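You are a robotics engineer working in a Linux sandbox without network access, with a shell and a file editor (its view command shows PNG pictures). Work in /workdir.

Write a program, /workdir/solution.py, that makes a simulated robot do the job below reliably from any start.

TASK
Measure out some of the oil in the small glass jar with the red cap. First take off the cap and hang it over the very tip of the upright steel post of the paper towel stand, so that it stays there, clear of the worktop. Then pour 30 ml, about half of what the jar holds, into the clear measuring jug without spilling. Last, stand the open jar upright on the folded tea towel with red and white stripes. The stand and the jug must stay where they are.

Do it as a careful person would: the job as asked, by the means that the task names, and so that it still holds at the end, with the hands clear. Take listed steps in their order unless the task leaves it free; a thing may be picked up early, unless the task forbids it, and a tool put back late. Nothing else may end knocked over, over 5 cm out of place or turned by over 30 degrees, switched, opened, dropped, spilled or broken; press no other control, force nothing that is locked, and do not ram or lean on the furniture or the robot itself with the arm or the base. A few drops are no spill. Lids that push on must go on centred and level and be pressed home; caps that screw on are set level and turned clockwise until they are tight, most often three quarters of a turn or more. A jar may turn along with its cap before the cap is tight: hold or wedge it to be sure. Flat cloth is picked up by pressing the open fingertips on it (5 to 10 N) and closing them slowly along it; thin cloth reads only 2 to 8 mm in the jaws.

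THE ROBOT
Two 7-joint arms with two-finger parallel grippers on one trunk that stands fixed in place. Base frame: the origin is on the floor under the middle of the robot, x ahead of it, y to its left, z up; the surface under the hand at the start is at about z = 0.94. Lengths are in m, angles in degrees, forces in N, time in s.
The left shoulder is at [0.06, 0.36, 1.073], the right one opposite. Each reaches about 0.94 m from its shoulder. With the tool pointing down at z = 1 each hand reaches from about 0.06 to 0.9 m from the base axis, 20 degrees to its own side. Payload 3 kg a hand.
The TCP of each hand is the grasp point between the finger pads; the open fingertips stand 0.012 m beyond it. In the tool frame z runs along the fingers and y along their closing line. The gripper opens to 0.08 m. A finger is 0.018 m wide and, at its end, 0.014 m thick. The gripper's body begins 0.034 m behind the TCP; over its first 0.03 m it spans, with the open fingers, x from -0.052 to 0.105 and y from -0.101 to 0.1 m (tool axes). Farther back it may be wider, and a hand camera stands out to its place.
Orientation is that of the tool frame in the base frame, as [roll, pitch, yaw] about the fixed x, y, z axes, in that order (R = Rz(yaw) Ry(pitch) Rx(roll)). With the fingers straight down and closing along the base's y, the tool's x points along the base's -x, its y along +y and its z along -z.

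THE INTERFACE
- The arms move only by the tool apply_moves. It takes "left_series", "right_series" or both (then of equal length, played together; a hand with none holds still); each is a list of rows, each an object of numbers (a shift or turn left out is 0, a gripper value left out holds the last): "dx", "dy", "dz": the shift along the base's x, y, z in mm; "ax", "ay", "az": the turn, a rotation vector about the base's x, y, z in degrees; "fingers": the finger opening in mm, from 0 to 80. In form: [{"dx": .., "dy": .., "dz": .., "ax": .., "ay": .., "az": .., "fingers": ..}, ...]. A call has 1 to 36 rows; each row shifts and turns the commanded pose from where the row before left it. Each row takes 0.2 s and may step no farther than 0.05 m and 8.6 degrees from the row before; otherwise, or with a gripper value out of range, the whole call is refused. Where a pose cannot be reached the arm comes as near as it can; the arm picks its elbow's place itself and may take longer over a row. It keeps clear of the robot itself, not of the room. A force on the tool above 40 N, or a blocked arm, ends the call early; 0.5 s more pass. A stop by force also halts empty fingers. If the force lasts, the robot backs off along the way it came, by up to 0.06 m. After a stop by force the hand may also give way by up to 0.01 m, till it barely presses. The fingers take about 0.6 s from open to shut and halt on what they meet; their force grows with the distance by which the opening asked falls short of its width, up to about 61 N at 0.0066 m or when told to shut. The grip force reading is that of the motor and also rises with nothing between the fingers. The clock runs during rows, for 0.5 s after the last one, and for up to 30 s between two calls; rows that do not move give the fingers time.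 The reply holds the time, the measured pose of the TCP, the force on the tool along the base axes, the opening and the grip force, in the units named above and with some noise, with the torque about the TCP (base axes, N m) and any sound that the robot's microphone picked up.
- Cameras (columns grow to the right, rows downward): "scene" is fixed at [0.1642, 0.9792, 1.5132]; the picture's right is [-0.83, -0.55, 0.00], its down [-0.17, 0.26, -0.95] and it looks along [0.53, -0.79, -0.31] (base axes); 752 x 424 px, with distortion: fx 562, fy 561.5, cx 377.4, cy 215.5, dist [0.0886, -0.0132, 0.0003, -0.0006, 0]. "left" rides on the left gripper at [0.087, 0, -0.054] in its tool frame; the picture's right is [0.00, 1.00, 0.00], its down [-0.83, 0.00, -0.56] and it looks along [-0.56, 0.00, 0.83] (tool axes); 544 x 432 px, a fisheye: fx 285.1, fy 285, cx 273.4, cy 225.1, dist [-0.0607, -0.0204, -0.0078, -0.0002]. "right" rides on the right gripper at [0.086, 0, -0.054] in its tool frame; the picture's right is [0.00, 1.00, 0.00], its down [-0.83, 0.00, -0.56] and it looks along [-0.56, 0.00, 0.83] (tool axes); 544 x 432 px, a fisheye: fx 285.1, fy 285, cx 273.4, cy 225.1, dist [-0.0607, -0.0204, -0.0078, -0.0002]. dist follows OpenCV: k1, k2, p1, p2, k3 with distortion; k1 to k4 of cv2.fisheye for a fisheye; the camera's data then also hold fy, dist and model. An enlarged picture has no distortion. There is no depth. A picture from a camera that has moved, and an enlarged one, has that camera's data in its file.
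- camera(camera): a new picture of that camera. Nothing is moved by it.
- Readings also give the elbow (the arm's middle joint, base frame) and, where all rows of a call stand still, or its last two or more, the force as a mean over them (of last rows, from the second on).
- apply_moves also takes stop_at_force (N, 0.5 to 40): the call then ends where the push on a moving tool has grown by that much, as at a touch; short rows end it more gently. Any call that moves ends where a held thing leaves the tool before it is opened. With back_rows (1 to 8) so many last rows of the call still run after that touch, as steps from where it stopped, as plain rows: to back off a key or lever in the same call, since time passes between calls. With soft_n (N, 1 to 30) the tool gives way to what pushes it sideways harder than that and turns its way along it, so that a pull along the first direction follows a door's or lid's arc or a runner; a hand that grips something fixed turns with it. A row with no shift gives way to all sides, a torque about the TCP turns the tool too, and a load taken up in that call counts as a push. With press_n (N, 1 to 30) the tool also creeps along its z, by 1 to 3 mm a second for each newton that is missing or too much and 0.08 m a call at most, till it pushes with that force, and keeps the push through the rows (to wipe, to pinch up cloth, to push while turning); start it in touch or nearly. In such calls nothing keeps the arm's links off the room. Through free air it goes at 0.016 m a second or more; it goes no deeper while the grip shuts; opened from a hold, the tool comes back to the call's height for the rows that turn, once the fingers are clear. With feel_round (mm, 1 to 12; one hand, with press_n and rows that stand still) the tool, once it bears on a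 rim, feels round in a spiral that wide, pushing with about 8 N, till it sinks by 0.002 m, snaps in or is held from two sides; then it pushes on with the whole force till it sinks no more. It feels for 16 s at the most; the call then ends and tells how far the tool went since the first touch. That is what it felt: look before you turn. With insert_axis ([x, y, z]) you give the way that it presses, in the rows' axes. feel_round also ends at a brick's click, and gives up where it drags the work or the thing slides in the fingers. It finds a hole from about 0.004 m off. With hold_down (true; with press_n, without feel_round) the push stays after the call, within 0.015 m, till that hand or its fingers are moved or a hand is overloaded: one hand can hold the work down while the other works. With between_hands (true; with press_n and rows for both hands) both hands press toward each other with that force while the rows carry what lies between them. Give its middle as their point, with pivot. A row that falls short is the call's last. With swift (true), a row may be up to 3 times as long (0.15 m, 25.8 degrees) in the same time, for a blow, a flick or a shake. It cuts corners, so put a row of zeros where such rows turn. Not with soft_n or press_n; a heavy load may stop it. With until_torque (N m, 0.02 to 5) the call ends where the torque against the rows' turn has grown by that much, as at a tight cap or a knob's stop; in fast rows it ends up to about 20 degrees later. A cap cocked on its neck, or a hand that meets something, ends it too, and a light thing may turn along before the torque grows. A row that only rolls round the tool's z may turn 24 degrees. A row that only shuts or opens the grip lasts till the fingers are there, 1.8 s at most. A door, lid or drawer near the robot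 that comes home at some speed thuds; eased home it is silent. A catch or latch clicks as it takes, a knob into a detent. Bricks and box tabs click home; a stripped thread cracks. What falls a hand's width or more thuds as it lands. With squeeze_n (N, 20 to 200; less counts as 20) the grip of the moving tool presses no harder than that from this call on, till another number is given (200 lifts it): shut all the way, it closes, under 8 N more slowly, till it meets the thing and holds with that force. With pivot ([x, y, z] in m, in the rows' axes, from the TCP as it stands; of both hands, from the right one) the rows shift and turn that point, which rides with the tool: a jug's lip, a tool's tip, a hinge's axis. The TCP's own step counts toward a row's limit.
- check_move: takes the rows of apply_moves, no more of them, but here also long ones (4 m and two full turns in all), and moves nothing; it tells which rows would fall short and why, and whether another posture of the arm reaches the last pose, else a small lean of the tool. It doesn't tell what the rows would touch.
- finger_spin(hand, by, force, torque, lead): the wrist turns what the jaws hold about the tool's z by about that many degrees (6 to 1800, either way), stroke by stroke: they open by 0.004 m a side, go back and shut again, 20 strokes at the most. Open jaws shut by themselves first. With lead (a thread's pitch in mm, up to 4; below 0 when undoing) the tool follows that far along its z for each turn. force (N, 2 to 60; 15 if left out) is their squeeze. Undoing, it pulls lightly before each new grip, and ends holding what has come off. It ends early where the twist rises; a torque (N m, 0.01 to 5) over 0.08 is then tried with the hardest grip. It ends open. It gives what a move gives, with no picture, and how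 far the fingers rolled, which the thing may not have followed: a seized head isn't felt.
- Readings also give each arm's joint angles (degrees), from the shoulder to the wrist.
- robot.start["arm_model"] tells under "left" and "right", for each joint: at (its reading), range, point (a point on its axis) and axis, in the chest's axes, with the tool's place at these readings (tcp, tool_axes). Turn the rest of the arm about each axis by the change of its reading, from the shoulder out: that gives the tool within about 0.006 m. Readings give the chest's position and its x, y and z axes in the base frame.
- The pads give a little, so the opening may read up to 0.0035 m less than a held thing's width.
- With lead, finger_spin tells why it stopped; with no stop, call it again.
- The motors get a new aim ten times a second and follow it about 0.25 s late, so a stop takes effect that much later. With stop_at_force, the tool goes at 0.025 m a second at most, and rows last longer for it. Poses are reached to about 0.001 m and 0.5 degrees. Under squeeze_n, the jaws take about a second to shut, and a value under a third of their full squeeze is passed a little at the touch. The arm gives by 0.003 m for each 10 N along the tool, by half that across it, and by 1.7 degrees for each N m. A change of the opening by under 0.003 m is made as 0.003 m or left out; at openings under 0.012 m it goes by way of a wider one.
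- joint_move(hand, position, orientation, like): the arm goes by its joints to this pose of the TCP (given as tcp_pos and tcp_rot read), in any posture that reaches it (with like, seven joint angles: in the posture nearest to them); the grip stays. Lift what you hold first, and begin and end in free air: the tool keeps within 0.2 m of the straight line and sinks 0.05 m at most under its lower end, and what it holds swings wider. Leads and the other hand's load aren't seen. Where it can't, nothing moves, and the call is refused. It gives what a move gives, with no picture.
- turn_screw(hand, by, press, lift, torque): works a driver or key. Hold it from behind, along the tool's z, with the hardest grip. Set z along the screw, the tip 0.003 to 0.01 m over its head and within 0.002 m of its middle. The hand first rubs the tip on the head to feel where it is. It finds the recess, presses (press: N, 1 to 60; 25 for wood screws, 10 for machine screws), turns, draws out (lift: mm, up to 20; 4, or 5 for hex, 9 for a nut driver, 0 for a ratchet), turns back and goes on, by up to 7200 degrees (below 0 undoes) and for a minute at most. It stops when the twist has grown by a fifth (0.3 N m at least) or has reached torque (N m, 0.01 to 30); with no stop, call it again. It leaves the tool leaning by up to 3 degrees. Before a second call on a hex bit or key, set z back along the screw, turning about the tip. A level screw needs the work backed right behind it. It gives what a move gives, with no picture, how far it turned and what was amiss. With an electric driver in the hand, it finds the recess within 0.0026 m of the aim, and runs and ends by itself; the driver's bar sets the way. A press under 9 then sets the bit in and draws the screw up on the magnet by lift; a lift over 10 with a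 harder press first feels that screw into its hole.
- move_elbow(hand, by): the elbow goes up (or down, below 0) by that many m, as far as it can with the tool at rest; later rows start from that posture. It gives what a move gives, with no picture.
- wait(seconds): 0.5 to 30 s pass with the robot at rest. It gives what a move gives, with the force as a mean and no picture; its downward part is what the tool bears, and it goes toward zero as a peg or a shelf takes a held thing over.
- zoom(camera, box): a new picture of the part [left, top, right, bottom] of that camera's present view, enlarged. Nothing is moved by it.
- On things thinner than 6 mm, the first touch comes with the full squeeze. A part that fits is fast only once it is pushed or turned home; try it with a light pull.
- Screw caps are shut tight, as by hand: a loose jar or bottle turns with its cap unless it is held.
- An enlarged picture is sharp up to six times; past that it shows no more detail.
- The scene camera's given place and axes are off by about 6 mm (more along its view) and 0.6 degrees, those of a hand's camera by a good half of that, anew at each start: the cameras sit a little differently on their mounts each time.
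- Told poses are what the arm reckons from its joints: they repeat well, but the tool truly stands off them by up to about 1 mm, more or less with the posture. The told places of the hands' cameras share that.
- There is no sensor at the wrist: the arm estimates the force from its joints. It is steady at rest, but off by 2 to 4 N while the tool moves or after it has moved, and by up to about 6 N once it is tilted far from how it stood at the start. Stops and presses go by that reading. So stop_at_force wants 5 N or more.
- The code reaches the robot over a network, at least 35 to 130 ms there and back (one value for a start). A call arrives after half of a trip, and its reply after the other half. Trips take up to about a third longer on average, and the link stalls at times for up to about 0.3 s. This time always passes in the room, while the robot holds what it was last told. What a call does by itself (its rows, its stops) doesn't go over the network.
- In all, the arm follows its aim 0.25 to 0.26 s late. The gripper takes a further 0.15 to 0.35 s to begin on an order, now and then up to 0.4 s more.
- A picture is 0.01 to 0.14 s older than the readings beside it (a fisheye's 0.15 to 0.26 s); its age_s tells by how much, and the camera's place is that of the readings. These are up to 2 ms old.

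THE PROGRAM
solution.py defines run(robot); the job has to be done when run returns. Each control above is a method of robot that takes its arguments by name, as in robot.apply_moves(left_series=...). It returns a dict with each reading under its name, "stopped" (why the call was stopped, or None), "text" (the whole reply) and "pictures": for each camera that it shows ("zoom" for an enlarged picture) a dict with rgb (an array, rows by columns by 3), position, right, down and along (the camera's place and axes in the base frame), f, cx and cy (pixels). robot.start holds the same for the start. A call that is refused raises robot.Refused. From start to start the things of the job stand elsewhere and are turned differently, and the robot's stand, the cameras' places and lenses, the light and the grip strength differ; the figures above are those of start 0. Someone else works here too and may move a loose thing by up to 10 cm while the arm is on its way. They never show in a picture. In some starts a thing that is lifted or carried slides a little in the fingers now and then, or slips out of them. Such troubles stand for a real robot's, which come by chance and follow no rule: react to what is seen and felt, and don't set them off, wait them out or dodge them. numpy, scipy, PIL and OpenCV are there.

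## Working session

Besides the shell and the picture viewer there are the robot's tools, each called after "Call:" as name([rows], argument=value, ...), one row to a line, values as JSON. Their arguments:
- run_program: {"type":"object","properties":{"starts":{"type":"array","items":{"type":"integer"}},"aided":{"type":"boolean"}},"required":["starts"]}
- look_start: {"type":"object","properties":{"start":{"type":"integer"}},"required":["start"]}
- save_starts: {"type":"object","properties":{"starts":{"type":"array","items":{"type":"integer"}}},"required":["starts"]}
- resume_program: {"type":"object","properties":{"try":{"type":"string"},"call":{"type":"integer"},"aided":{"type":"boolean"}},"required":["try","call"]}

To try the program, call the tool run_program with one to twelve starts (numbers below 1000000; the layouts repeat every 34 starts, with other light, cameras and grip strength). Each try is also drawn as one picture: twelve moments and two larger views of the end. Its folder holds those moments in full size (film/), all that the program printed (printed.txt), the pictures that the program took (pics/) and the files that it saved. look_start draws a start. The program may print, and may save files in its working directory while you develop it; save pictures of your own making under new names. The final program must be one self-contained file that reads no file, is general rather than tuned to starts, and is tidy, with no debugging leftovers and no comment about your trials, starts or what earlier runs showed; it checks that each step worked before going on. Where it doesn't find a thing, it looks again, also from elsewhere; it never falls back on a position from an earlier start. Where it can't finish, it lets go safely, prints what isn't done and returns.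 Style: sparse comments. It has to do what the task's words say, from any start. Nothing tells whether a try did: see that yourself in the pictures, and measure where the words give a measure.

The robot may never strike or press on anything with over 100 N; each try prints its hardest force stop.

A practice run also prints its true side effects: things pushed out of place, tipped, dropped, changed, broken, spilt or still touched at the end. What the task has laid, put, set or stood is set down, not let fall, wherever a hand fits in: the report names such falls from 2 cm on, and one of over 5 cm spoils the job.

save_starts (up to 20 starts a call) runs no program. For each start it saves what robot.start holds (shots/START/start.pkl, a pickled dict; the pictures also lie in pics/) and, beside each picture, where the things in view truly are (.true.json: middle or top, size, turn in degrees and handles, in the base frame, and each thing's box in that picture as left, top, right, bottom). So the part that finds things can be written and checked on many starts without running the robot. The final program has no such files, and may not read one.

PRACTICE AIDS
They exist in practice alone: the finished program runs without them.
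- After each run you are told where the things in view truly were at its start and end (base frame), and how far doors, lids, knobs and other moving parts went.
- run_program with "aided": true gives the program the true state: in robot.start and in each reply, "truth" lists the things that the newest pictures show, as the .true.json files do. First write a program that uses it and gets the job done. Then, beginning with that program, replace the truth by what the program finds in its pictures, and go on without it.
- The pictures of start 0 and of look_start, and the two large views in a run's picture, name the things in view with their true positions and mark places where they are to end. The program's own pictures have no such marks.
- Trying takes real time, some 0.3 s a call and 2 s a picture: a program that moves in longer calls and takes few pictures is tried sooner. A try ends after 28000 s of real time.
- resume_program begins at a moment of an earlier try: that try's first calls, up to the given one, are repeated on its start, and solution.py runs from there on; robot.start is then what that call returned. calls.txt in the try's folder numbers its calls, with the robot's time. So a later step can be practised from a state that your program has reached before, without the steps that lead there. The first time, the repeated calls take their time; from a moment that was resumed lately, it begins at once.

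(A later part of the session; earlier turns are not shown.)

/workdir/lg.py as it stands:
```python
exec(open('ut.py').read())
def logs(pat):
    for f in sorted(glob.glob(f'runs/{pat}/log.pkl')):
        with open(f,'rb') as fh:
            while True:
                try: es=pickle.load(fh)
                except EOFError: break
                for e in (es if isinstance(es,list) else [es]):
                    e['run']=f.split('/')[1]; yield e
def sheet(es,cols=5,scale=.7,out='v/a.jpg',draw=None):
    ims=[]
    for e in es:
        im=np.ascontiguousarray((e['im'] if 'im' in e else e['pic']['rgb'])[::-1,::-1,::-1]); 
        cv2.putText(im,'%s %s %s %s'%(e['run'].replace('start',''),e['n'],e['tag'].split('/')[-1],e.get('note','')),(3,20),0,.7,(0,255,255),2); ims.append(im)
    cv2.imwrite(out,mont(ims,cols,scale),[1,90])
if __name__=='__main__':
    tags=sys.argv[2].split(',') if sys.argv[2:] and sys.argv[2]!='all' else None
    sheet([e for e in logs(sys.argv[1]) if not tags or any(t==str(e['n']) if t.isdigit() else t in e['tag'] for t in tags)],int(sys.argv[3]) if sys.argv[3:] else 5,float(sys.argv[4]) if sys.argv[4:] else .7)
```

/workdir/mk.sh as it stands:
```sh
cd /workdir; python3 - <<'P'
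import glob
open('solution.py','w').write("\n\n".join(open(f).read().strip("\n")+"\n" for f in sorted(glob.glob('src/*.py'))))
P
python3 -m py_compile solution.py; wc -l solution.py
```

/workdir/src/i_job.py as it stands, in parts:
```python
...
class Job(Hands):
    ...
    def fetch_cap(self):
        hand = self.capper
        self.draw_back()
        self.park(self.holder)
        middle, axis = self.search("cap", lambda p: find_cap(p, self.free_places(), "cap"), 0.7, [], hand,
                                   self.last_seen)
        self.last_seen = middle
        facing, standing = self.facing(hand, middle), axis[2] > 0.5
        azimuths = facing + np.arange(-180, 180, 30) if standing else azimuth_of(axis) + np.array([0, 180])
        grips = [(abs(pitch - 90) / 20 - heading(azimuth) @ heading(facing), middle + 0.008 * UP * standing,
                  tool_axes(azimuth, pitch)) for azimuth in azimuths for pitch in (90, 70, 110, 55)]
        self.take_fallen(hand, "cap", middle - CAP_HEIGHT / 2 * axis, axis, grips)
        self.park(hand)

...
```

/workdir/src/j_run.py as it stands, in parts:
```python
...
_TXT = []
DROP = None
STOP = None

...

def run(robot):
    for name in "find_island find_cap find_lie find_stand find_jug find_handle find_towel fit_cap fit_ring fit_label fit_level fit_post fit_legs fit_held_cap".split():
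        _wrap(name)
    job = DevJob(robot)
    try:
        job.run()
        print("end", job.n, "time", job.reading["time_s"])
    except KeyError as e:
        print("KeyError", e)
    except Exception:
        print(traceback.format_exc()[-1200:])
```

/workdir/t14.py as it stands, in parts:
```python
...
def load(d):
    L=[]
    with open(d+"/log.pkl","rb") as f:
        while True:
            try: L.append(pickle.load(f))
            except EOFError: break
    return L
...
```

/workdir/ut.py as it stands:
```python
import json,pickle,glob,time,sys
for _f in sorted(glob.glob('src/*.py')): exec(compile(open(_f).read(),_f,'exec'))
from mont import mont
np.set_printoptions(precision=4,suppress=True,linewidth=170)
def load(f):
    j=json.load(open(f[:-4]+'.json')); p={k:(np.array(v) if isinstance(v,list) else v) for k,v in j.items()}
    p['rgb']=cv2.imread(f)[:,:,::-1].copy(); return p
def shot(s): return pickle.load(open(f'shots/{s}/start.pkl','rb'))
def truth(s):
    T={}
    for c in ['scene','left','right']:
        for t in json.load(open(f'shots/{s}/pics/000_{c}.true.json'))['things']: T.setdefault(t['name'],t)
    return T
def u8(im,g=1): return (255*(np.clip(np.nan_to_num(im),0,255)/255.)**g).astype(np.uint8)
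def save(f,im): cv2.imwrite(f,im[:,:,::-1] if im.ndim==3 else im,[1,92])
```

```bash
cd /workdir && sed -i 's/for azimuth in azimuths for pitch in (90, 70, 110, 55)\]/for azimuth in azimuths for pitch in (90, 72, 108, 122, 132)]/' src/i_job.py && sh mk.sh && export OMP_NUM_THREADS=1 && (timeout 560 python3 fake2.py cap 2 2 8 16 20 22 24 26 28 30 32 > /tmp/c1.txt 2>&1 & timeout 560 python3 fake2.py cap 2 7 11 17 19 33 > /tmp/c2.txt 2>&1; wait); cat /tmp/c1.txt /tmp/c2.txt | cut -c1-260; python3 - <<'E'
import pickle,numpy as np
F=pickle.load(open('/workdir/isl.pkl','rb'))
for n in (2,8,17,20,26,32,33): print(n,np.round(F[n],3))
E
```

```text
1790 solution.py
2 0 right FAIL the right hand cannot reach its work [ 0.68 -0.38] up jug0.55 post0.22 cpu 7 TROUBLE[None] park:0.4/158 park:0.3/183 look_ov:0.2/183 take_fa:- take_fa:-
2 1 right ok [ 0.64 -0.28] up jug0.44 post0.13 cpu 7 TROUBLE[None] park:0.4/158 park:0.3/183 look_ov:0.2/176 take_fa:-0.8/45 TOOK h0.017 p90 x0 park:0.3/157 show_ja:0.2/113 carry_o:0.4/50 take_ca:0.1/104 take_ca:0.5/64 carry_o:0.9/43 take_ca:1.0/100 take_ca:0.
8 0 right FAIL the right hand cannot reach its work [ 0.44 -0.35] up jug0.63 post0.30 cpu 7 TROUBLE[None] park:0.4/157 park:0.3/183 look_ov:0.2/161 take_fa:- take_fa:-
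8 1 right ok [ 0.42 -0.21] up jug0.50 post0.26 cpu 7 TROUBLE[None] park:0.4/157 park:0.3/183 look_ov:0.2/162 take_fa:-0.8/46 TOOK h0.017 p90 x0 park:0.2/156 show_ja:0.2/171 carry_o:0.4/50 take_ca:0.1/104 take_ca:0.6/64 carry_o:0.8/61 take_ca:1.1/95 take_ca:0.5
16 0 right ok [ 0.54 -0.29] up jug0.45 post0.28 cpu 5 TROUBLE[None] park:0.4/158 park:0.3/183 look_ov:0.1/182 take_fa:-0.2/33 TOOK h0.017 p90 x-0 park:0.4/157 show_ja:0.2/168 carry_o:0.4/50 take_ca:0.1/93 take_ca:0.4/64 hang_ca:1.9/12 across0.44
16 1 right FAIL the right hand cannot reach its work [ 0.74 -0.33] -96 jug0.51 post0.13 cpu 4 TROUBLE[None] park:0.4/158 park:0.3/183 look_ov:0.3/167 take_fa:- take_fa:-
20 0 right FAIL the right hand cannot reach its work [ 0.78 -0.3 ] up jug0.54 post0.10 cpu 6 TROUBLE[None] park:0.5/159 park:0.3/184 look_ov:0.5/100 take_fa:- take_fa:-
20 1 right FAIL the right hand cannot reach its work [ 0.48 -0.36] up jug0.58 post0.33 cpu 6 TROUBLE[None] park:0.5/159 park:0.3/184 look_ov:0.2/170 take_fa:- take_fa:-
22 0 right ok [ 0.61 -0.3 ] up jug0.45 post0.27 cpu 6 TROUBLE[None] park:0.4/157 park:0.3/182 look_ov:0.2/189 take_fa:0.5/29 TOOK h0.017 p90 x-0 park:0.4/156 show_ja:0.2/135 carry_o:0.4/50 take_ca:0.1/93 take_ca:0.4/64 hang_ca:1.8/12 hang_ca:3.0/12 across0.81
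22 1 right ok [ 0.65 -0.01] 51 jug0.19 post0.10 cpu 9 TROUBLE[None] park:0.4/157 park:0.3/182 look_ov:0.3/130 take_fa:6.9/8 TOOK h0.009 p48 x1 park:0.6/158 show_ja:0.2/135 carry_o:1.5/25 take_ca:1.1/109 take_ca:0.7/64 carry_o:0.9/50 take_ca:1.1/97 take_ca:0.5/
24 0 right FAIL the right hand cannot reach its work [ 0.73 -0.04] 128 jug0.30 post0.06 cpu 4 TROUBLE[None] park:0.5/158 park:0.3/183 look_ov:0.9/189 take_fa:- take_fa:-
24 1 right ok [ 0.57 -0.06] up jug0.28 post0.22 cpu 7 TROUBLE[None] park:0.5/158 park:0.3/183 look_ov:0.2/192 take_fa:-0.8/45 TOOK h0.017 p90 x0 park:0.3/156 show_ja:0.2/171 carry_o:0.4/50 take_ca:0.1/104 take_ca:0.6/64 carry_o:0.9/61 take_ca:1.1/95 take_ca:0.
26 0 right ok [ 0.63 -0.14] up jug0.32 post0.14 cpu 5 TROUBLE[None] park:0.4/157 park:0.3/183 look_ov:0.2/192 take_fa:-0.8/45 TOOK h0.017 p90 x0 park:0.3/156 show_ja:0.2/171 carry_o:0.4/50 take_ca:0.1/93 take_ca:0.4/64 hang_ca:1.8/12 across0.22
26 1 right FAIL the right hand cannot reach its work [ 0.54 -0.26] up jug0.45 post0.28 cpu 7 TROUBLE[None] park:0.4/157 park:0.3/183 look_ov:0.1/182 take_fa:- take_fa:-
28 0 right FAIL the right hand cannot reach its work [ 0.45 -0.33] -43 jug0.56 post0.26 cpu 4 TROUBLE[None] park:0.5/158 park:0.3/184 look_ov:0.2/162 take_fa:- take_fa:-
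28 1 right ok [ 0.45 -0.23] up jug0.47 post0.24 cpu 6 TROUBLE[None] park:0.5/158 park:0.3/184 look_ov:0.2/167 take_fa:-0.0/20 TOOK h0.017 p90 x0 park:0.2/157 show_ja:0.2/171 carry_o:0.4/50 take_ca:0.1/104 take_ca:0.5/64 carry_o:0.9/56 take_ca:1.1/96 take_ca:0.
30 0 right ok [ 0.59 -0.19] up jug0.46 post0.21 cpu 6 TROUBLE[None] park:0.4/157 park:0.3/183 look_ov:0.2/189 take_fa:-0.8/46 TOOK h0.017 p90 x0 park:0.3/156 show_ja:0.2/171 carry_o:0.4/50 take_ca:0.1/93 take_ca:0.4/64 hang_ca:1.8/12 hang_ca:2.8/12 across0.43
30 1 right FAIL the right hand cannot reach its work [ 0.54 -0.32] -61 jug0.59 post0.25 cpu 4 TROUBLE[None] park:0.4/157 park:0.3/183 look_ov:0.1/181 take_fa:- take_fa:-
32 0 right FAIL the right hand cannot reach its work [0.83 0.02] up jug0.22 post0.07 cpu 7 TROUBLE[None] park:0.5/157 park:0.3/183 look_ov:1.0/190 take_fa:- take_fa:-
32 1 right FAIL the right hand cannot reach its work [0.79 0.09] up jug0.22 post0.14 cpu 7 TROUBLE[None] park:0.5/157 park:0.3/183 look_ov:1.0/190 take_fa:- take_fa:-
7 0 right FAIL the right hand cannot reach its work [ 0.84 -0.34] 92 jug0.47 post0.10 cpu 5 TROUBLE[None] park:0.4/157 park:0.3/183 look_ov:0.9/192 take_fa:- take_fa:-
7 1 right FAIL the right hand cannot reach its work [ 0.63 -0.39] -17 jug0.52 post0.25 cpu 4 TROUBLE[None] park:0.4/157 park:0.3/183 look_ov:0.2/191 take_fa:- take_fa:-
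11 0 right ok [ 0.69 -0.23] 80 jug0.44 post0.12 cpu 5 TROUBLE[None] park:0.4/158 park:0.3/183 look_ov:0.2/179 take_fa:1.5/25 TOOK h0.009 p90 x1 park:0.5/154 show_ja:0.2/169 carry_o:0.8/42 take_ca:0.6/99 take_ca:0.6/64 hang_ca:1.8/12 across0.31
11 1 right FAIL the right hand cannot reach its work [ 0.51 -0.31] 26 jug0.52 post0.32 cpu 4 TROUBLE[None] park:0.4/158 park:0.3/183 look_ov:0.1/175 take_fa:- take_fa:-
17 0 right FAIL the right hand cannot reach its work [ 0.56 -0.42] up jug0.65 post0.28 cpu 7 TROUBLE[None] park:0.4/157 park:0.3/183 look_ov:0.2/183 take_fa:- take_fa:-
17 1 right FAIL the right hand cannot reach its work [ 0.76 -0.13] up jug0.41 post0.12 cpu 7 TROUBLE[None] park:0.4/157 park:0.3/183 look_ov:0.9/189 take_fa:- take_fa:-
19 0 left FAIL the left hand cannot reach its work [0.29 0.48] up jug0.11 post0.32 cpu 7 TROUBLE[None] park:0.5/158 park:0.3/182 look_ov:0.4/129 take_fa:- take_fa:-
19 1 left ok [0.48 0.26] -179 jug0.23 post0.18 cpu 7 TROUBLE[None] park:0.5/158 park:0.3/182 look_ov:0.2/172 take_fa:-0.8/49 TOOK h0.009 p90 x1 park:0.3/156 show_ja:0.2/172 carry_o:0.8/39 take_ca:0.3/114 take_ca:0.6/64 carry_o:0.7/31 take_ca:0.5/83 take_ca:0.3
33 0 right ok [ 0.82 -0.14] up jug0.36 post0.08 cpu 8 TROUBLE[None] park:0.5/157 park:0.3/183 look_ov:0.9/192 take_fa:7.8/9 TOOK h0.027 p58 x1 park:0.6/156 show_ja:0.2/171 carry_o:0.8/63 take_ca:0.2/93 take_ca:0.5/64 hang_ca:1.9/12 hang_ca:3.4/12 across0.76
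33 1 right ok [ 0.67 -0.23] up jug0.40 post0.22 cpu 9 TROUBLE[None] park:0.5/157 park:0.3/183 look_ov:0.2/192 take_fa:2.0/24 TOOK h0.018 p72 x-0 park:0.5/155 show_ja:0.2/171 carry_o:0.2/54 take_ca:0.2/104 take_ca:0.5/64 carry_o:0.9/46 take_ca:1.1/100 take_ca:0
2 [ 0.253 -0.062  0.006]
8 [ 0.309 -0.008  0.004]
17 [ 0.309  0.047 -0.004]
20 [ 0.351  0.096 -0.   ]
26 [0.351 0.093 0.002]
32 [ 0.498 -0.285  0.781]
33 [0.399 0.094 0.003]
```

```bash
cd /workdir && python3 - <<'E'
s=open('src/j_run.py').read()
s=s.replace('DROP = None\nSTOP = None','DROP = "mix"\nSTOP = "pour"')
s=s.replace('''def run(robot):
''','''def run(robot):
    global DROP
    if DROP == "mix":
        DROP = ("jar", "cap")[round(robot.start["right_tcp_pos"][2] * 1e4) % 2]
''')
open('src/j_run.py','w').write(s)
E
sh mk.sh; grep -n "^DROP\|^STOP" solution.py
```

```text
1793 solution.py
1653:DROP = "mix"
1654:STOP = "pour"
```

Call:
run_program(starts=[115,116,117,118,119,120,121,122,123,124,125,126], aided=true)

```text
start 115: the program ran to its end; ended at 245 s after 128 calls; force stops 0; side effects: spice is still touched; picture: runs/018_start115/film.png
truly, at the start (base frame, m): spice jar middle [0.509, -0.075, 0.991], turned 65.0 degrees; lid middle [0.509, -0.075, 1.037], turned 65.0 degrees; paper towel stand middle [0.785, 0.01, 1.097], turned -89.0 degrees; measuring jug middle [0.587, 0.139, 1.012], turned -48.0 degrees; folded tea towel middle [0.957, 0.217, 0.948], turned -5.0 degrees
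truly, at the end (base frame, m): spice jar middle [0.42, 0.39, 1.383], turned 168.0 degrees; lid middle [0.494, -0.34, 0.959], turned 56.0 degrees; paper towel stand middle [0.785, 0.01, 1.097], turned -89.0 degrees; measuring jug middle [0.587, 0.139, 1.012], turned -48.0 degrees; folded tea towel middle [0.957, 0.217, 0.948], turned -5.0 degrees; drinking glass middle [0.497, -0.43, 1.022], turned 180.0 degrees; drinking glass middle [0.497, -0.52, 1.023], turned 180.0 degrees; wine glass middle [0.497, -0.614, 1.043], turned 180.0 degrees
truly, parts that move: dishwasher program dial turns from 0 (shut) to 240 (open) degrees: 0 at the start, 0 to 0 on the way, 0 at the end
dev drop cap
trouble at call 74 the cap slipped out of the fingers
trouble at call 91 the right hand cannot reach its work
trouble at call 108 the right hand cannot reach its work
trouble at call 125 the right hand cannot reach its work
Not done: hanging the cap on the post (the right hand cannot reach its work).
KeyError 'dev stop'

start 116: the program ran to its end; ended at 375 s after 203 calls; force stops 0; side effects: spice is still touched; picture: runs/018_start116/film.png
truly, at the start (base frame, m): spice jar middle [0.556, -0.219, 0.991], turned 135.0 degrees; lid middle [0.556, -0.219, 1.037], turned 135.0 degrees; paper towel stand middle [0.718, -0.165, 1.097], turned -96.0 degrees; measuring jug middle [0.525, 0.083, 1.012], turned 79.0 degrees; folded tea towel middle [0.95, 0.264, 0.948], turned -142.0 degrees
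truly, at the end (base frame, m): spice jar middle [0.399, -0.001, 1.319], turned 168.0 degrees; lid middle [0.718, -0.164, 1.246], turned 28.0 degrees; paper towel stand middle [0.718, -0.165, 1.097], turned -96.0 degrees; measuring jug middle [0.525, 0.083, 1.012], turned 79.0 degrees; folded tea towel middle [0.95, 0.264, 0.948], turned -142.0 degrees
dev drop cap
trouble at call 70 the cap slipped out of the fingers
KeyError 'dev stop'

start 117: the program ran to its end; ended at 278 s after 149 calls; force stops 0; side effects: spice is still touched; picture: runs/018_start117/film.png
truly, at the start (base frame, m): spice jar middle [0.463, 0.0, 0.991], turned 5.0 degrees; lid middle [0.463, 0.0, 1.037], turned 5.0 degrees; paper towel stand middle [0.636, 0.025, 1.097], turned -111.0 degrees; measuring jug middle [0.591, 0.236, 1.012], turned 38.0 degrees; folded tea towel middle [0.867, 0.291, 0.948], turned -130.0 degrees; drinking glass middle [0.447, -0.38, 1.022], turned 180.0 degrees
truly, at the end (base frame, m): spice jar middle [0.401, 0.001, 1.318], turned 173.0 degrees; lid middle [0.636, 0.025, 1.246], turned -145.0 degrees; paper towel stand middle [0.636, 0.025, 1.097], turned -111.0 degrees; measuring jug middle [0.591, 0.236, 1.012], turned 38.0 degrees; folded tea towel middle [0.867, 0.291, 0.948], turned -130.0 degrees
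dev drop cap
trouble at call 73 the cap slipped out of the fingers
KeyError 'dev stop'

start 118: the program ran to its end; ended at 278 s after 175 calls; force stops 5, the hardest at 53 N; side effects: spice is still touched; picture: runs/018_start118/film.png
truly, at the start (base frame, m): spice jar middle [0.597, -0.275, 0.991], turned 144.0 degrees; lid middle [0.597, -0.275, 1.037], turned 144.0 degrees; paper towel stand middle [0.821, -0.234, 1.097], turned -3.0 degrees; measuring jug middle [0.589, 0.151, 1.012], turned -104.0 degrees; folded tea towel middle [0.96, 0.265, 0.948], turned -71.0 degrees
truly, at the end (base frame, m): spice jar middle [0.401, -0.011, 1.316], turned -11.0 degrees; lid middle [0.401, 0.004, 1.36], turned -11.0 degrees; paper towel stand middle [0.821, -0.234, 1.097], turned -3.0 degrees; measuring jug middle [0.589, 0.151, 1.012], turned -104.0 degrees; folded tea towel middle [0.96, 0.265, 0.948], turned -71.0 degrees; drinking glass middle [0.497, -0.48, 1.022], turned 180.0 degrees; drinking glass middle [0.497, -0.57, 1.023], turned 180.0 degrees
truly, parts that move: dishwasher program dial turns from 0 (shut) to 240 (open) degrees: 0 at the start, 0 to 0 on the way, 0 at the end
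dev drop jar
trouble at call 34 the right hand was stopped: stopped in row 4 (left hand): the force on the tool passed its limit at 43 N (the readings are from after the stop); the commanded pose is now the measured one
trouble at call 56 the right hand was stopped: stopped in row 4 (right hand): the force on the tool passed its limit at 44 N (the readings are from after the stop); the commanded pose is now the measured one
trouble at call 107 the cap could not be gripped
trouble at call 115 the cap could not be gripped
Not done: taking off the cap (the cap could not be gripped).
Not done: hanging up the cap, pouring the oil, standing the jar on the towel.
trouble at call 129 the right hand could not take the jar
trouble at call 143 the right hand could not take the jar
trouble at call 157 the right hand could not take the jar
trouble at call 171 the right hand could not take the jar
Not done: putting the jar down (the right hand could not take the jar).
end 175 time 278.1

start 119: the program ran to its end; ended at 161 s after 79 calls; force stops 6, the hardest at 46 N; side effects: spice tipped; spilled 38 ml or g; spice was dropped, not set down; something was spilt; picture: runs/018_start119/film.png
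truly, at the start (base frame, m): spice jar middle [0.372, -0.088, 0.991], turned -129.0 degrees; lid middle [0.372, -0.088, 1.037], turned -129.0 degrees; paper towel stand middle [0.776, -0.249, 1.097], turned -174.0 degrees; measuring jug middle [0.548, 0.214, 1.012], turned -131.0 degrees; folded tea towel middle [0.796, 0.313, 0.948], turned -109.0 degrees
truly, at the end (base frame, m): spice jar middle [0.314, -0.245, 0.962], turned 17.0 degrees; lid middle [0.298, -0.196, 0.965], turned 20.0 degrees; paper towel stand middle [0.776, -0.249, 1.097], turned -174.0 degrees; measuring jug middle [0.548, 0.214, 1.012], turned -131.0 degrees; folded tea towel middle [0.796, 0.313, 0.948], turned -109.0 degrees; drinking glass middle [0.447, -0.43, 1.022], turned 180.0 degrees; drinking glass middle [0.447, -0.52, 1.023], turned 180.0 degrees; wine glass middle [0.447, -0.614, 1.043], turned 180.0 degrees; dish rack middle [0.53, -0.57, 1.004], turned -90.0 degrees
trouble at call 62 the right hand was stopped: stopped in row 10 (right hand): the force on the tool passed its limit at 42 N (the readings are from after the stop); the commanded pose is now the measured one
trouble at call 63 the left hand was stopped: the pose was not reached
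trouble at call 65 the right arm was stopped: stopped (left hand): the force on the tool passed its limit at 45 N (the readings are from after the stop); the commanded pose is now the measured one
trouble at call 67 the right arm was stopped: stopped (right hand): the force on the tool passed its limit at 46 N (the readings are from after the stop); the commanded pose is now the measured one
Not done: hanging the cap on the post (the right arm was stopped: stopped (right hand): the force on the tool passed its limit at 46 N (the readings are from after the stop); the commanded pose is now the measured one).
trouble at call 68 the right arm was stopped: stopped (right hand): the force on the tool passed its limit at 46 N (the readings are from after the stop); the commanded pose is now the measured one
trouble at call 69 the right arm was stopped: stopped (right hand): the force on the tool passed its limit at 40 N (the readings are from after the stop); the commanded pose is now the measured one
trouble at call 70 the right arm was stopped: stopped (right hand): the force on the tool passed its limit at 45 N (the readings are from after the stop); the commanded pose is now the measured one
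trouble at call 71 the cap slipped out of the fingers
Not done: putting the cap down (the cap slipped out of the fingers).
KeyError 'dev stop'

start 120: the program ran to its end; ended at 256 s after 129 calls; force stops 0; side effects: spice is still touched; picture: runs/018_start120/film.png
truly, at the start (base frame, m): spice jar middle [0.576, -0.144, 0.991], turned 115.0 degrees; lid middle [0.576, -0.144, 1.037], turned 115.0 degrees; paper towel stand middle [0.829, -0.043, 1.097], turned 6.0 degrees; measuring jug middle [0.726, 0.298, 1.012], turned -71.0 degrees; folded tea towel middle [0.978, 0.268, 0.948], turned 113.0 degrees
truly, at the end (base frame, m): spice jar middle [0.421, 0.392, 1.383], turned 174.0 degrees; lid middle [0.688, -0.295, 0.959], turned 104.0 degrees; paper towel stand middle [0.829, -0.043, 1.097], turned 6.0 degrees; measuring jug middle [0.726, 0.298, 1.012], turned -71.0 degrees; folded tea towel middle [0.978, 0.268, 0.948], turned 113.0 degrees; drinking glass middle [0.547, -0.38, 1.022], turned 180.0 degrees; drinking glass middle [0.547, -0.47, 1.023], turned 180.0 degrees; wine glass middle [0.547, -0.564, 1.043], turned 180.0 degrees
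truly, parts that move: dishwasher program dial turns from 0 (shut) to 240 (open) degrees: 0 at the start, 0 to 0 on the way, 0 at the end
dev drop cap
trouble at call 71 the cap slipped out of the fingers
trouble at call 88 the right hand cannot reach its work
trouble at call 106 the right hand cannot reach its work
trouble at call 125 the right hand cannot reach its work
Not done: hanging the cap on the post (the right hand cannot reach its work).
KeyError 'dev stop'

start 121: the program ran to its end; ended at 260 s after 132 calls; force stops 0; side effects: spice is still touched; picture: runs/018_start121/film.png
truly, at the start (base frame, m): spice jar middle [0.532, 0.021, 0.991], turned -10.0 degrees; lid middle [0.532, 0.021, 1.037], turned -10.0 degrees; paper towel stand middle [0.598, 0.406, 1.097], turned 129.0 degrees; measuring jug middle [0.388, 0.489, 1.012], turned 118.0 degrees; folded tea towel middle [0.486, 0.791, 0.948], turned 96.0 degrees
truly, at the end (base frame, m): spice jar middle [0.42, -0.392, 1.406], turned -126.0 degrees; lid middle [0.451, 0.57, 0.949], turned 87.0 degrees; paper towel stand middle [0.598, 0.406, 1.097], turned 129.0 degrees; measuring jug middle [0.388, 0.489, 1.012], turned 118.0 degrees; folded tea towel middle [0.486, 0.791, 0.948], turned 96.0 degrees
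truly, parts that move: dishwasher program dial turns from 0 (shut) to 240 (open) degrees: 0 at the start, 0 to 0 on the way, 0 at the end
dev drop cap
trouble at call 70 the cap slipped out of the fingers
trouble at call 94 the left hand cannot reach its work
trouble at call 112 the left hand cannot reach its work
trouble at call 129 the left hand cannot reach its work
Not done: hanging the cap on the post (the left hand cannot reach its work).
KeyError 'dev stop'

start 122: the program ran to its end; ended at 240 s after 122 calls; force stops 0; side effects: spice is still touched; spice/cap was dropped, not set down; picture: runs/018_start122/film.png
truly, at the start (base frame, m): spice jar middle [0.495, -0.2, 0.991], turned 87.0 degrees; lid middle [0.495, -0.2, 1.037], turned 87.0 degrees; paper towel stand middle [0.774, -0.198, 1.097], turned -76.0 degrees; measuring jug middle [0.573, 0.219, 1.012], turned 119.0 degrees; folded tea towel middle [0.894, 0.316, 0.948], turned -109.0 degrees
truly, at the end (base frame, m): spice jar middle [0.42, 0.392, 1.383], turned -174.0 degrees; lid middle [0.597, -0.298, 0.961], turned -172.0 degrees; paper towel stand middle [0.774, -0.198, 1.097], turned -76.0 degrees; measuring jug middle [0.573, 0.219, 1.012], turned 119.0 degrees; folded tea towel middle [0.894, 0.316, 0.948], turned -109.0 degrees; drinking glass middle [0.497, -0.38, 1.022], turned 180.0 degrees; drinking glass middle [0.497, -0.47, 1.023], turned 180.0 degrees; wine glass middle [0.497, -0.564, 1.043], turned 180.0 degrees; dish rack middle [0.58, -0.52, 1.004], turned -90.0 degrees
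truly, parts that move: dishwasher power button slides from 0 (shut) to 2 (open) mm: -0 at the start, -0 to -0 on the way, -0 at the end; dishwasher program dial turns from 0 (shut) to 240 (open) degrees: 0 at the start, 0 to 0 on the way, 0 at the end
trouble at call 66 the cap slipped out of the fingers
trouble at call 83 the right hand cannot reach its work
trouble at call 101 the right hand cannot reach its work
trouble at call 118 the right hand cannot reach its work
Not done: hanging the cap on the post (the right hand cannot reach its work).
KeyError 'dev stop'

start 123: the program ran to its end; ended at 293 s after 154 calls; force stops 0; side effects: spice is still touched; picture: runs/018_start123/film.png
truly, at the start (base frame, m): spice jar middle [0.526, -0.02, 0.991], turned 56.0 degrees; lid middle [0.526, -0.02, 1.037], turned 56.0 degrees; paper towel stand middle [0.694, -0.122, 1.097], turned 65.0 degrees; measuring jug middle [0.63, 0.202, 1.012], turned -121.0 degrees; folded tea towel middle [0.926, 0.284, 0.948], turned -105.0 degrees
truly, at the end (base frame, m): spice jar middle [0.401, -0.003, 1.319], turned -167.0 degrees; lid middle [0.395, -0.005, 1.373], turned 73.0 degrees; paper towel stand middle [0.694, -0.122, 1.097], turned 65.0 degrees; measuring jug middle [0.63, 0.202, 1.012], turned -121.0 degrees; folded tea towel middle [0.926, 0.284, 0.948], turned -105.0 degrees; drinking glass middle [0.547, -0.43, 1.022], turned 180.0 degrees; drinking glass middle [0.547, -0.52, 1.023], turned 180.0 degrees; wine glass middle [0.547, -0.614, 1.043], turned 180.0 degrees
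truly, parts that move: dishwasher program dial turns from 0 (shut) to 240 (open) degrees: 0 at the start, 0 to 0 on the way, 0 at the end
dev drop cap
trouble at call 86 the cap slipped out of the fingers
trouble at call 130 joint_move was refused: it found no way there; nothing moved
trouble at call 141 joint_move was refused: it found no way there; nothing moved
trouble at call 151 joint_move was refused: it found no way there; nothing moved
Not done: hanging the cap on the post (joint_move was refused: it found no way there; nothing moved).
KeyError 'dev stop'

start 124: the program ran to its end; ended at 249 s after 133 calls; force stops 0; side effects: spice is still touched; picture: runs/018_start124/film.png
truly, at the start (base frame, m): spice jar middle [0.52, -0.251, 0.991], turned -157.0 degrees; lid middle [0.52, -0.251, 1.037], turned -157.0 degrees; paper towel stand middle [0.736, -0.065, 1.097], turned -16.0 degrees; measuring jug middle [0.544, 0.157, 1.012], turned 80.0 degrees; folded tea towel middle [0.842, 0.255, 0.948], turned 132.0 degrees
truly, at the end (base frame, m): spice jar middle [0.401, 0.001, 1.316], turned -166.0 degrees; lid middle [0.735, -0.069, 1.236], turned 139.0 degrees; paper towel stand middle [0.736, -0.065, 1.097], turned -16.0 degrees; measuring jug middle [0.544, 0.157, 1.012], turned 80.0 degrees; folded tea towel middle [0.842, 0.255, 0.948], turned 132.0 degrees
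dev drop jar
trouble at call 22 the jar slipped out of the fingers
KeyError 'dev stop'

start 125: the program ran to its end; ended at 262 s after 134 calls; force stops 0; side effects: spice is still touched; picture: runs/018_start125/film.png
truly, at the start (base frame, m): spice jar middle [0.483, 0.026, 0.991], turned -93.0 degrees; lid middle [0.483, 0.026, 1.037], turned -93.0 degrees; paper towel stand middle [0.792, -0.054, 1.097], turned 133.0 degrees; measuring jug middle [0.686, 0.168, 1.012], turned 86.0 degrees; folded tea towel middle [0.883, 0.314, 0.948], turned -95.0 degrees
truly, at the end (base frame, m): spice jar middle [0.42, 0.392, 1.382], turned -174.0 degrees; lid middle [0.649, 0.028, 0.949], turned 121.0 degrees; paper towel stand middle [0.792, -0.054, 1.097], turned 133.0 degrees; measuring jug middle [0.686, 0.168, 1.012], turned 86.0 degrees; folded tea towel middle [0.883, 0.314, 0.948], turned -95.0 degrees; drinking glass middle [0.547, -0.43, 1.022], turned 180.0 degrees; drinking glass middle [0.547, -0.52, 1.023], turned 180.0 degrees; wine glass middle [0.547, -0.614, 1.043], turned 180.0 degrees
dev drop cap
trouble at call 71 the cap slipped out of the fingers
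trouble at call 90 the right hand cannot reach its work
trouble at call 110 the right hand cannot reach its work
trouble at call 130 the right hand cannot reach its work
Not done: hanging the cap on the post (the right hand cannot reach its work).
KeyError 'dev stop'

start 126: the program ran to its end; ended at 359 s after 199 calls; force stops 0; side effects: spice is still touched; picture: runs/018_start126/film.png
truly, at the start (base frame, m): spice jar middle [0.482, -0.079, 0.991], turned 96.0 degrees; lid middle [0.482, -0.079, 1.037], turned 96.0 degrees; paper towel stand middle [0.786, -0.054, 1.097], turned -11.0 degrees; measuring jug middle [0.59, 0.233, 1.012], turned 62.0 degrees; folded tea towel middle [0.95, 0.303, 0.948], turned 117.0 degrees
truly, at the end (base frame, m): spice jar middle [0.4, 0.0, 1.315], turned 166.0 degrees; lid middle [0.785, -0.059, 1.236], turned 20.0 degrees; paper towel stand middle [0.786, -0.054, 1.097], turned -11.0 degrees; measuring jug middle [0.59, 0.233, 1.012], turned 62.0 degrees; folded tea towel middle [0.95, 0.303, 0.948], turned 117.0 degrees
dev drop cap
trouble at call 70 the cap slipped out of the fingers
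KeyError 'dev stop'
```

```bash
cd /workdir && cut -c1-260 runs/018_start119/dev.txt | sed 's/attempt.//' | sed -n '22,110p'
```

```text
16 open_jar/pick_jar/grip_from_above/shut_on/grip apply 46.4 right [0.3725, -0.0897, 1.0361] F [0.8, 0.6, 1.8] w 0.08 0.0378  
17 open_jar/pick_jar/shift/slide apply 48.5 right [0.3722, -0.0902, 1.0562] F [0.9, 0.4, -4.0] w 0.08 0.0378  
18 open_jar/pick_jar/shift/slide apply 50.1 right [0.3719, -0.0896, 1.1162] F [0.8, 1.1, -3.9] w 0.08 0.0378  
19 open_jar/give_to_holder/give_to_holder/present/reach joint 51.7 right [0.4022, -0.0323, 1.2467] F [-0.2, 0.4, -3.8] w 0.08 0.0378  dq 2
20 open_jar/give_to_holder/give_to_holder/present/reach joint 53.2 right [0.4001, 0.0003, 1.3612] F [1.0, -0.4, -3.2] w 0.08 0.0378  dq 5
21 open_jar/give_to_holder/give_to_holder/stand_by/reach joint 55.9 left [0.4102, 0.2161, 1.316] F [1.3, 1.1, 0.3] w 0.08 0.0378  dq 0
22 open_jar/give_to_holder/give_to_holder/stand_by/reach joint 57.6 left [0.4006, 0.12, 1.3071] F [-1.1, 1.0, -2.6] w 0.08 0.0378  dq 1
24   PIC open_jar/give_to_holder/give_to_holder/hanging_foot/see_cap right {'right': [0.4, -0.0004, 1.2651]} TRUE foot [0.4, 0.001, 1.2655] 0 -140.0 cap [0.4, 0.002, 1.372] 0
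      fit_cap ([0.4001, -0.0003, 1.3716] 0.7647) (0.0s)
25   PIC open_jar/give_to_holder/give_to_holder left {'right': [0.4001, -0.0003, 1.2656]} TRUE foot [0.4, 0.001, 1.2655] 0 -140.0 cap [0.4, 0.002, 1.372] 0
      fit_label (120.0829 [0.3961, -0.0003, 1.2651] 0.6657999753952026) (0.1s)
26 open_jar/give_to_holder/give_to_holder/present/reach joint 60.3 right [0.4003, 0.0001, 1.3608] F [1.0, 0.8, -2.9] w 0.08 0.0378  dq 7
28   PIC open_jar/give_to_holder/give_to_holder/hanging_foot/see_cap right {'right': [0.4001, -0.0003, 1.2651]} TRUE foot [0.4, 0.001, 1.2645] 0 -170.0 cap [0.4, 0.002, 1.371] 0
      fit_cap ([0.4002, -0.0002, 1.3714] 0.535) (0.0s)
29   PIC open_jar/give_to_holder/give_to_holder left {'right': [0.4002, -0.0002, 1.2654]} TRUE foot [0.4, 0.001, 1.2645] 0 -170.0 cap [0.4, 0.002, 1.371] 0
      fit_label (90.1023 [0.3972, -0.0002, 1.2649] 0.8733999729156494) (0.0s)
30 open_jar/give_to_holder/give_to_holder/take_jar/approach/slide apply 63.5 left [0.3999, 0.0381, 1.3068] F [0.1, 2.0, -2.6] w 0.08 0.0378  
31 open_jar/give_to_holder/give_to_holder/take_jar/approach/feel apply 66.0 left [0.4001, -0.0018, 1.3075] F [-1.0, 2.3, -2.5] w 0.08 0.0378  
32 open_jar/give_to_holder/give_to_holder/take_jar/shut_on/grip apply 68.0 left [0.4002, -0.0018, 1.3075] F [-0.5, 2.5, -2.7] w 0.0448 0.0378  
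33 open_jar/give_to_holder/give_to_holder/take_jar/let_go/grip apply 69.8 right [0.4003, 0.0001, 1.3607] F [0.4, 0.3, -1.2] w 0.0448 0.0538  
34 open_jar/give_to_holder/give_to_holder/take_jar/let_go/back_off/shift/slide apply 71.1 right [0.4002, -0.0002, 1.4001] F [0.3, 0.3, -1.8] w 0.0448 0.0538  
35 open_jar/give_to_holder/give_to_holder/take_jar/let_go/grip apply 72.9 right [0.4002, -0.0002, 1.4001] F [0.5, 0.3, -1.1] w 0.0448 0.0797  
36 open_jar/unscrew/grip_cap/reach joint 74.1 right [0.4, -0.0001, 1.4063] F [1.1, 0.7, -2.1] w 0.0448 0.0797  dq 1
38   PIC open_jar/unscrew/grip_cap/see_cap right {'left': [0.4002, -0.0002, 1.2652]} TRUE foot [0.4, 0.001, 1.2645] 0 -170.0 cap [0.4, 0.002, 1.371] 0
      fit_cap ([0.4004, 0.0001, 1.3707] 0.9791) (0.4s)
39 open_jar/unscrew/grip_cap/approach/slide apply 76.3 right [0.4001, -0.0001, 1.4061] F [1.1, 0.7, -2.0] w 0.0448 0.0797  
40 open_jar/unscrew/grip_cap/approach/feel apply 79.0 right [0.4007, 0.0002, 1.3659] F [-0.8, -0.2, 0.1] w 0.0448 0.0797  
41 open_jar/unscrew/grip_cap/shut_on/grip apply 81.2 right [0.4006, 0.0002, 1.366] F [-1.4, 0.0, 0.0] w 0.0448 0.0374  
42 open_jar/unscrew/slide apply 87.1 right [0.4007, -0.0006, 1.3664] F [1.1, -4.0, 0.3] w 0.0442 0.0374  
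43 open_jar/unscrew finge 107.2 right [0.4012, -0.0013, 1.3746] F [0.4, -0.2, -2.7] w 0.0442 0.0378 it has come off its thread and is still held 0.0], [0.0, 0.0, 1.0]]|fingers rolled: -280.0|strokes: 3|stopped: it has come off its thread and is still h
44 open_jar/unscrew/shut_on/grip apply 108.5 right [0.4013, -0.0013, 1.3745] F [0.4, -0.3, -2.7] w 0.0442 0.0374  
45 open_jar/unscrew/feel apply 110.5 right [0.4013, -0.0016, 1.3864] F [-0.3, -0.8, -2.5] w 0.0442 0.0374  
46 open_jar/unscrew/feel apply 112.2 right [0.4015, -0.0016, 1.3798] F [0.5, -0.4, -0.4] w 0.0442 0.0374 stopped in row 6 (right hand): the force on the tool changed by as much as was asked; the commanded pose now lies on the row's line, as far along a
47 open_jar/unscrew/let_go/grip apply 113.8 right [0.4016, -0.0015, 1.3798] F [0.5, -0.4, -0.3] w 0.0442 0.0534  
48 open_jar/unscrew/let_go/back_off/shift/slide apply 115.1 right [0.4015, -0.0013, 1.4296] F [1.0, 0.1, -1.6] w 0.0442 0.0534  
49 open_jar/unscrew/let_go/grip apply 116.9 right [0.4015, -0.0015, 1.4295] F [1.0, 0.0, -1.4] w 0.0442 0.08  
50 hang/take_cap/show_jar/slide apply 117.6 left [0.3999, -0.0022, 1.3081] F [-0.2, 1.2, -0.9] w 0.0442 0.08  
51 hang/take_cap/reach/slide apply 118.4 right [0.3997, 0.0, 1.4307] F [1.5, -0.7, -0.9] w 0.0442 0.08  
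53   PIC hang/take_cap/see_cap right {'left': [0.4002, -0.0002, 1.2655]} TRUE foot [0.4, -0.001, 1.2655] 1 -165.0 cap [0.397, 0.003, 1.376] 1
      fit_cap ([0.3989, 0.0018, 1.3774] 0.6761) (0.2s)
54 hang/take_cap/reach joint 121.5 right [0.375, -0.0402, 1.4497] F [2.1, 1.6, -2.3] w 0.0442 0.08  dq 2
55 hang/take_cap/reach joint 123.0 right [0.3507, -0.0864, 1.4613] F [0.7, 1.9, -0.9] w 0.0442 0.08  dq 0
56 hang/take_cap/reach joint 124.8 right [0.3985, -0.0555, 1.4105] F [1.3, -0.3, 0.5] w 0.0442 0.08  dq 0
58   PIC hang/take_cap/see_cap right {'left': [0.4001, 0.0005, 1.2652]} TRUE foot [0.4, 0.0, 1.2645] 1 -165.0 cap [0.397, 0.003, 1.376] 1
      fit_cap ([0.3975, 0.0018, 1.3772] 0.9358) (0.0s)
59 hang/take_cap/approach/slide apply 127.1 right [0.3977, -0.0309, 1.3927] F [2.8, -1.0, -0.8] w 0.0442 0.08  
60 hang/take_cap/approach/feel apply 129.9 right [0.3972, 0.0018, 1.37] F [1.6, -1.1, -1.2] w 0.0442 0.08  
61 hang/take_cap/shut_on/grip apply 133.6 right [0.3979, 0.0016, 1.3702] F [2.6, -2.1, -0.7] w 0.0442 0.0381  
62 hang/take_cap/shift/slide apply 136.1 right [0.3977, 0.0047, 1.3878] F [1.9, -0.1, -5.3] w 0.0442 0.0381 stopped in row 10 (right hand): the force on the tool passed its limit at 42 N (the readings are from after the stop); the commanded pose is now
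DRAW BACK the right hand was stopped: stopped in row 10 (right hand): the force on the tool passed its limit at 42 N (the readings are from after the stop); the commanded pose is now the measured one
63 hang/rest_cap/show_jar/slide apply 137.1 left [0.4005, 0.0002, 1.3153] F [0.1, 5.7, 19.3] w 0.0442 0.0381  
DRAW BACK the left hand was stopped: the pose was not reached
64 hang/rest_cap/show_jar/slide apply 137.8 left [0.4006, -0.0001, 1.3119] F [-1.2, 7.0, 28.4] w 0.0442 0.0381  
65 hang/rest_cap/carry_over/reach joint 138.8 right [0.3992, 0.0052, 1.38] F [1.5, 0.9, -1.9] w 0.0442 0.0381 stopped (left hand): the force on the tool passed its limit at 45 N (the readings are from after the stop); the commanded pose is now the meas
DRAW BACK the right arm was stopped: stopped (left hand): the force on the tool passed its limit at 45 N (the readings are from after the stop); the commanded pose is now the measured one
66 hang/rest_cap/show_jar/slide apply 139.5 left [0.4006, -0.0, 1.3114] F [2.8, 3.7, 7.0] w 0.0442 0.0381  
67 hang/rest_cap/carry_over/reach joint 140.6 right [0.3999, 0.0063, 1.3878] F [2.1, 0.1, -1.8] w 0.0442 0.0378 stopped (right hand): the force on the tool passed its limit at 46 N (the readings are from after the stop); the commanded pose is now the m
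DRAW BACK the right arm was stopped: stopped (right hand): the force on the tool passed its limit at 46 N (the readings are from after the stop); the commanded pose is now the measured one
68 lay_cap_down/set_down/carry_over/reach joint 141.8 right [0.4093, -0.022, 1.4071] F [2.8, -1.8, -0.5] w 0.0445 0.0381 stopped (right hand): the force on the tool passed its limit at 46 N (the readings are from after the stop); the commanded pose is 
DRAW BACK the right arm was stopped: stopped (right hand): the force on the tool passed its limit at 46 N (the readings are from after the stop); the commanded pose is now the measured one
69 lay_cap_down/set_down/carry_over/reach joint 143.2 right [0.4016, -0.0529, 1.3598] F [2.4, -0.6, -1.7] w 0.0442 0.039 stopped (right hand): the force on the tool passed its limit at 40 N (the readings are from after the stop); the commanded pose is 
DRAW BACK the right arm was stopped: stopped (right hand): the force on the tool passed its limit at 40 N (the readings are from after the stop); the commanded pose is now the measured one
70 lay_cap_down/set_down/carry_over/reach joint 144.4 right [0.3926, -0.0686, 1.3714] F [2.7, -2.9, -1.5] w 0.0442 0.0387 stopped (right hand): the force on the tool passed its limit at 45 N (the readings are from after the stop); the commanded pose is
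DRAW BACK the right arm was stopped: stopped (right hand): the force on the tool passed its limit at 45 N (the readings are from after the stop); the commanded pose is now the measured one
71 lay_cap_down/set_down/carry_over/reach joint_move RAISED the cap slipped out of the fingers 148.6 [0.3958, -0.0182, 1.3288] [0.3484, -0.12, 1.3093]
DRAW BACK the cap slipped out of the fingers
72 draw_back/draw_back/grip apply 150.7 left [0.3958, -0.0182, 1.3288] F [-1.3, 0.1, -1.2] w 0.08 0.001  
73 draw_back/draw_back/back_off/shift/slide apply 152.1 left [0.3984, 0.0323, 1.3302] F [-0.8, -0.3, -1.2] w 0.08 0.001  
74 draw_back/draw_back/park/reach joint 153.8 left [0.4267, 0.1742, 1.34] F [0.7, 0.3, -0.7] w 0.08 0.001  dq 0
75 draw_back/draw_back/park/reach joint 155.6 left [0.4195, 0.39, 1.3727] F [0.0, -2.9, 1.0] w 0.08 0.001  dq 1
76 draw_back/draw_back/grip apply 157.9 right [0.3484, -0.12, 1.3093] F [1.2, 1.0, -0.9] w 0.08 0.08  
77 draw_back/draw_back/back_off/shift/slide apply 159.3 right [0.3422, -0.1497, 1.3496] F [1.2, 1.5, -2.4] w 0.08 0.08  
78 draw_back/draw_back/park/reach joint 160.6 right [0.4197, -0.3909, 1.3727] F [2.0, 1.9, -0.3] w 0.08 0.08  dq 0
```

```bash
cd /workdir && python3 lg.py "018_start119" all 5 0.55
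```

```text
(no output)
```

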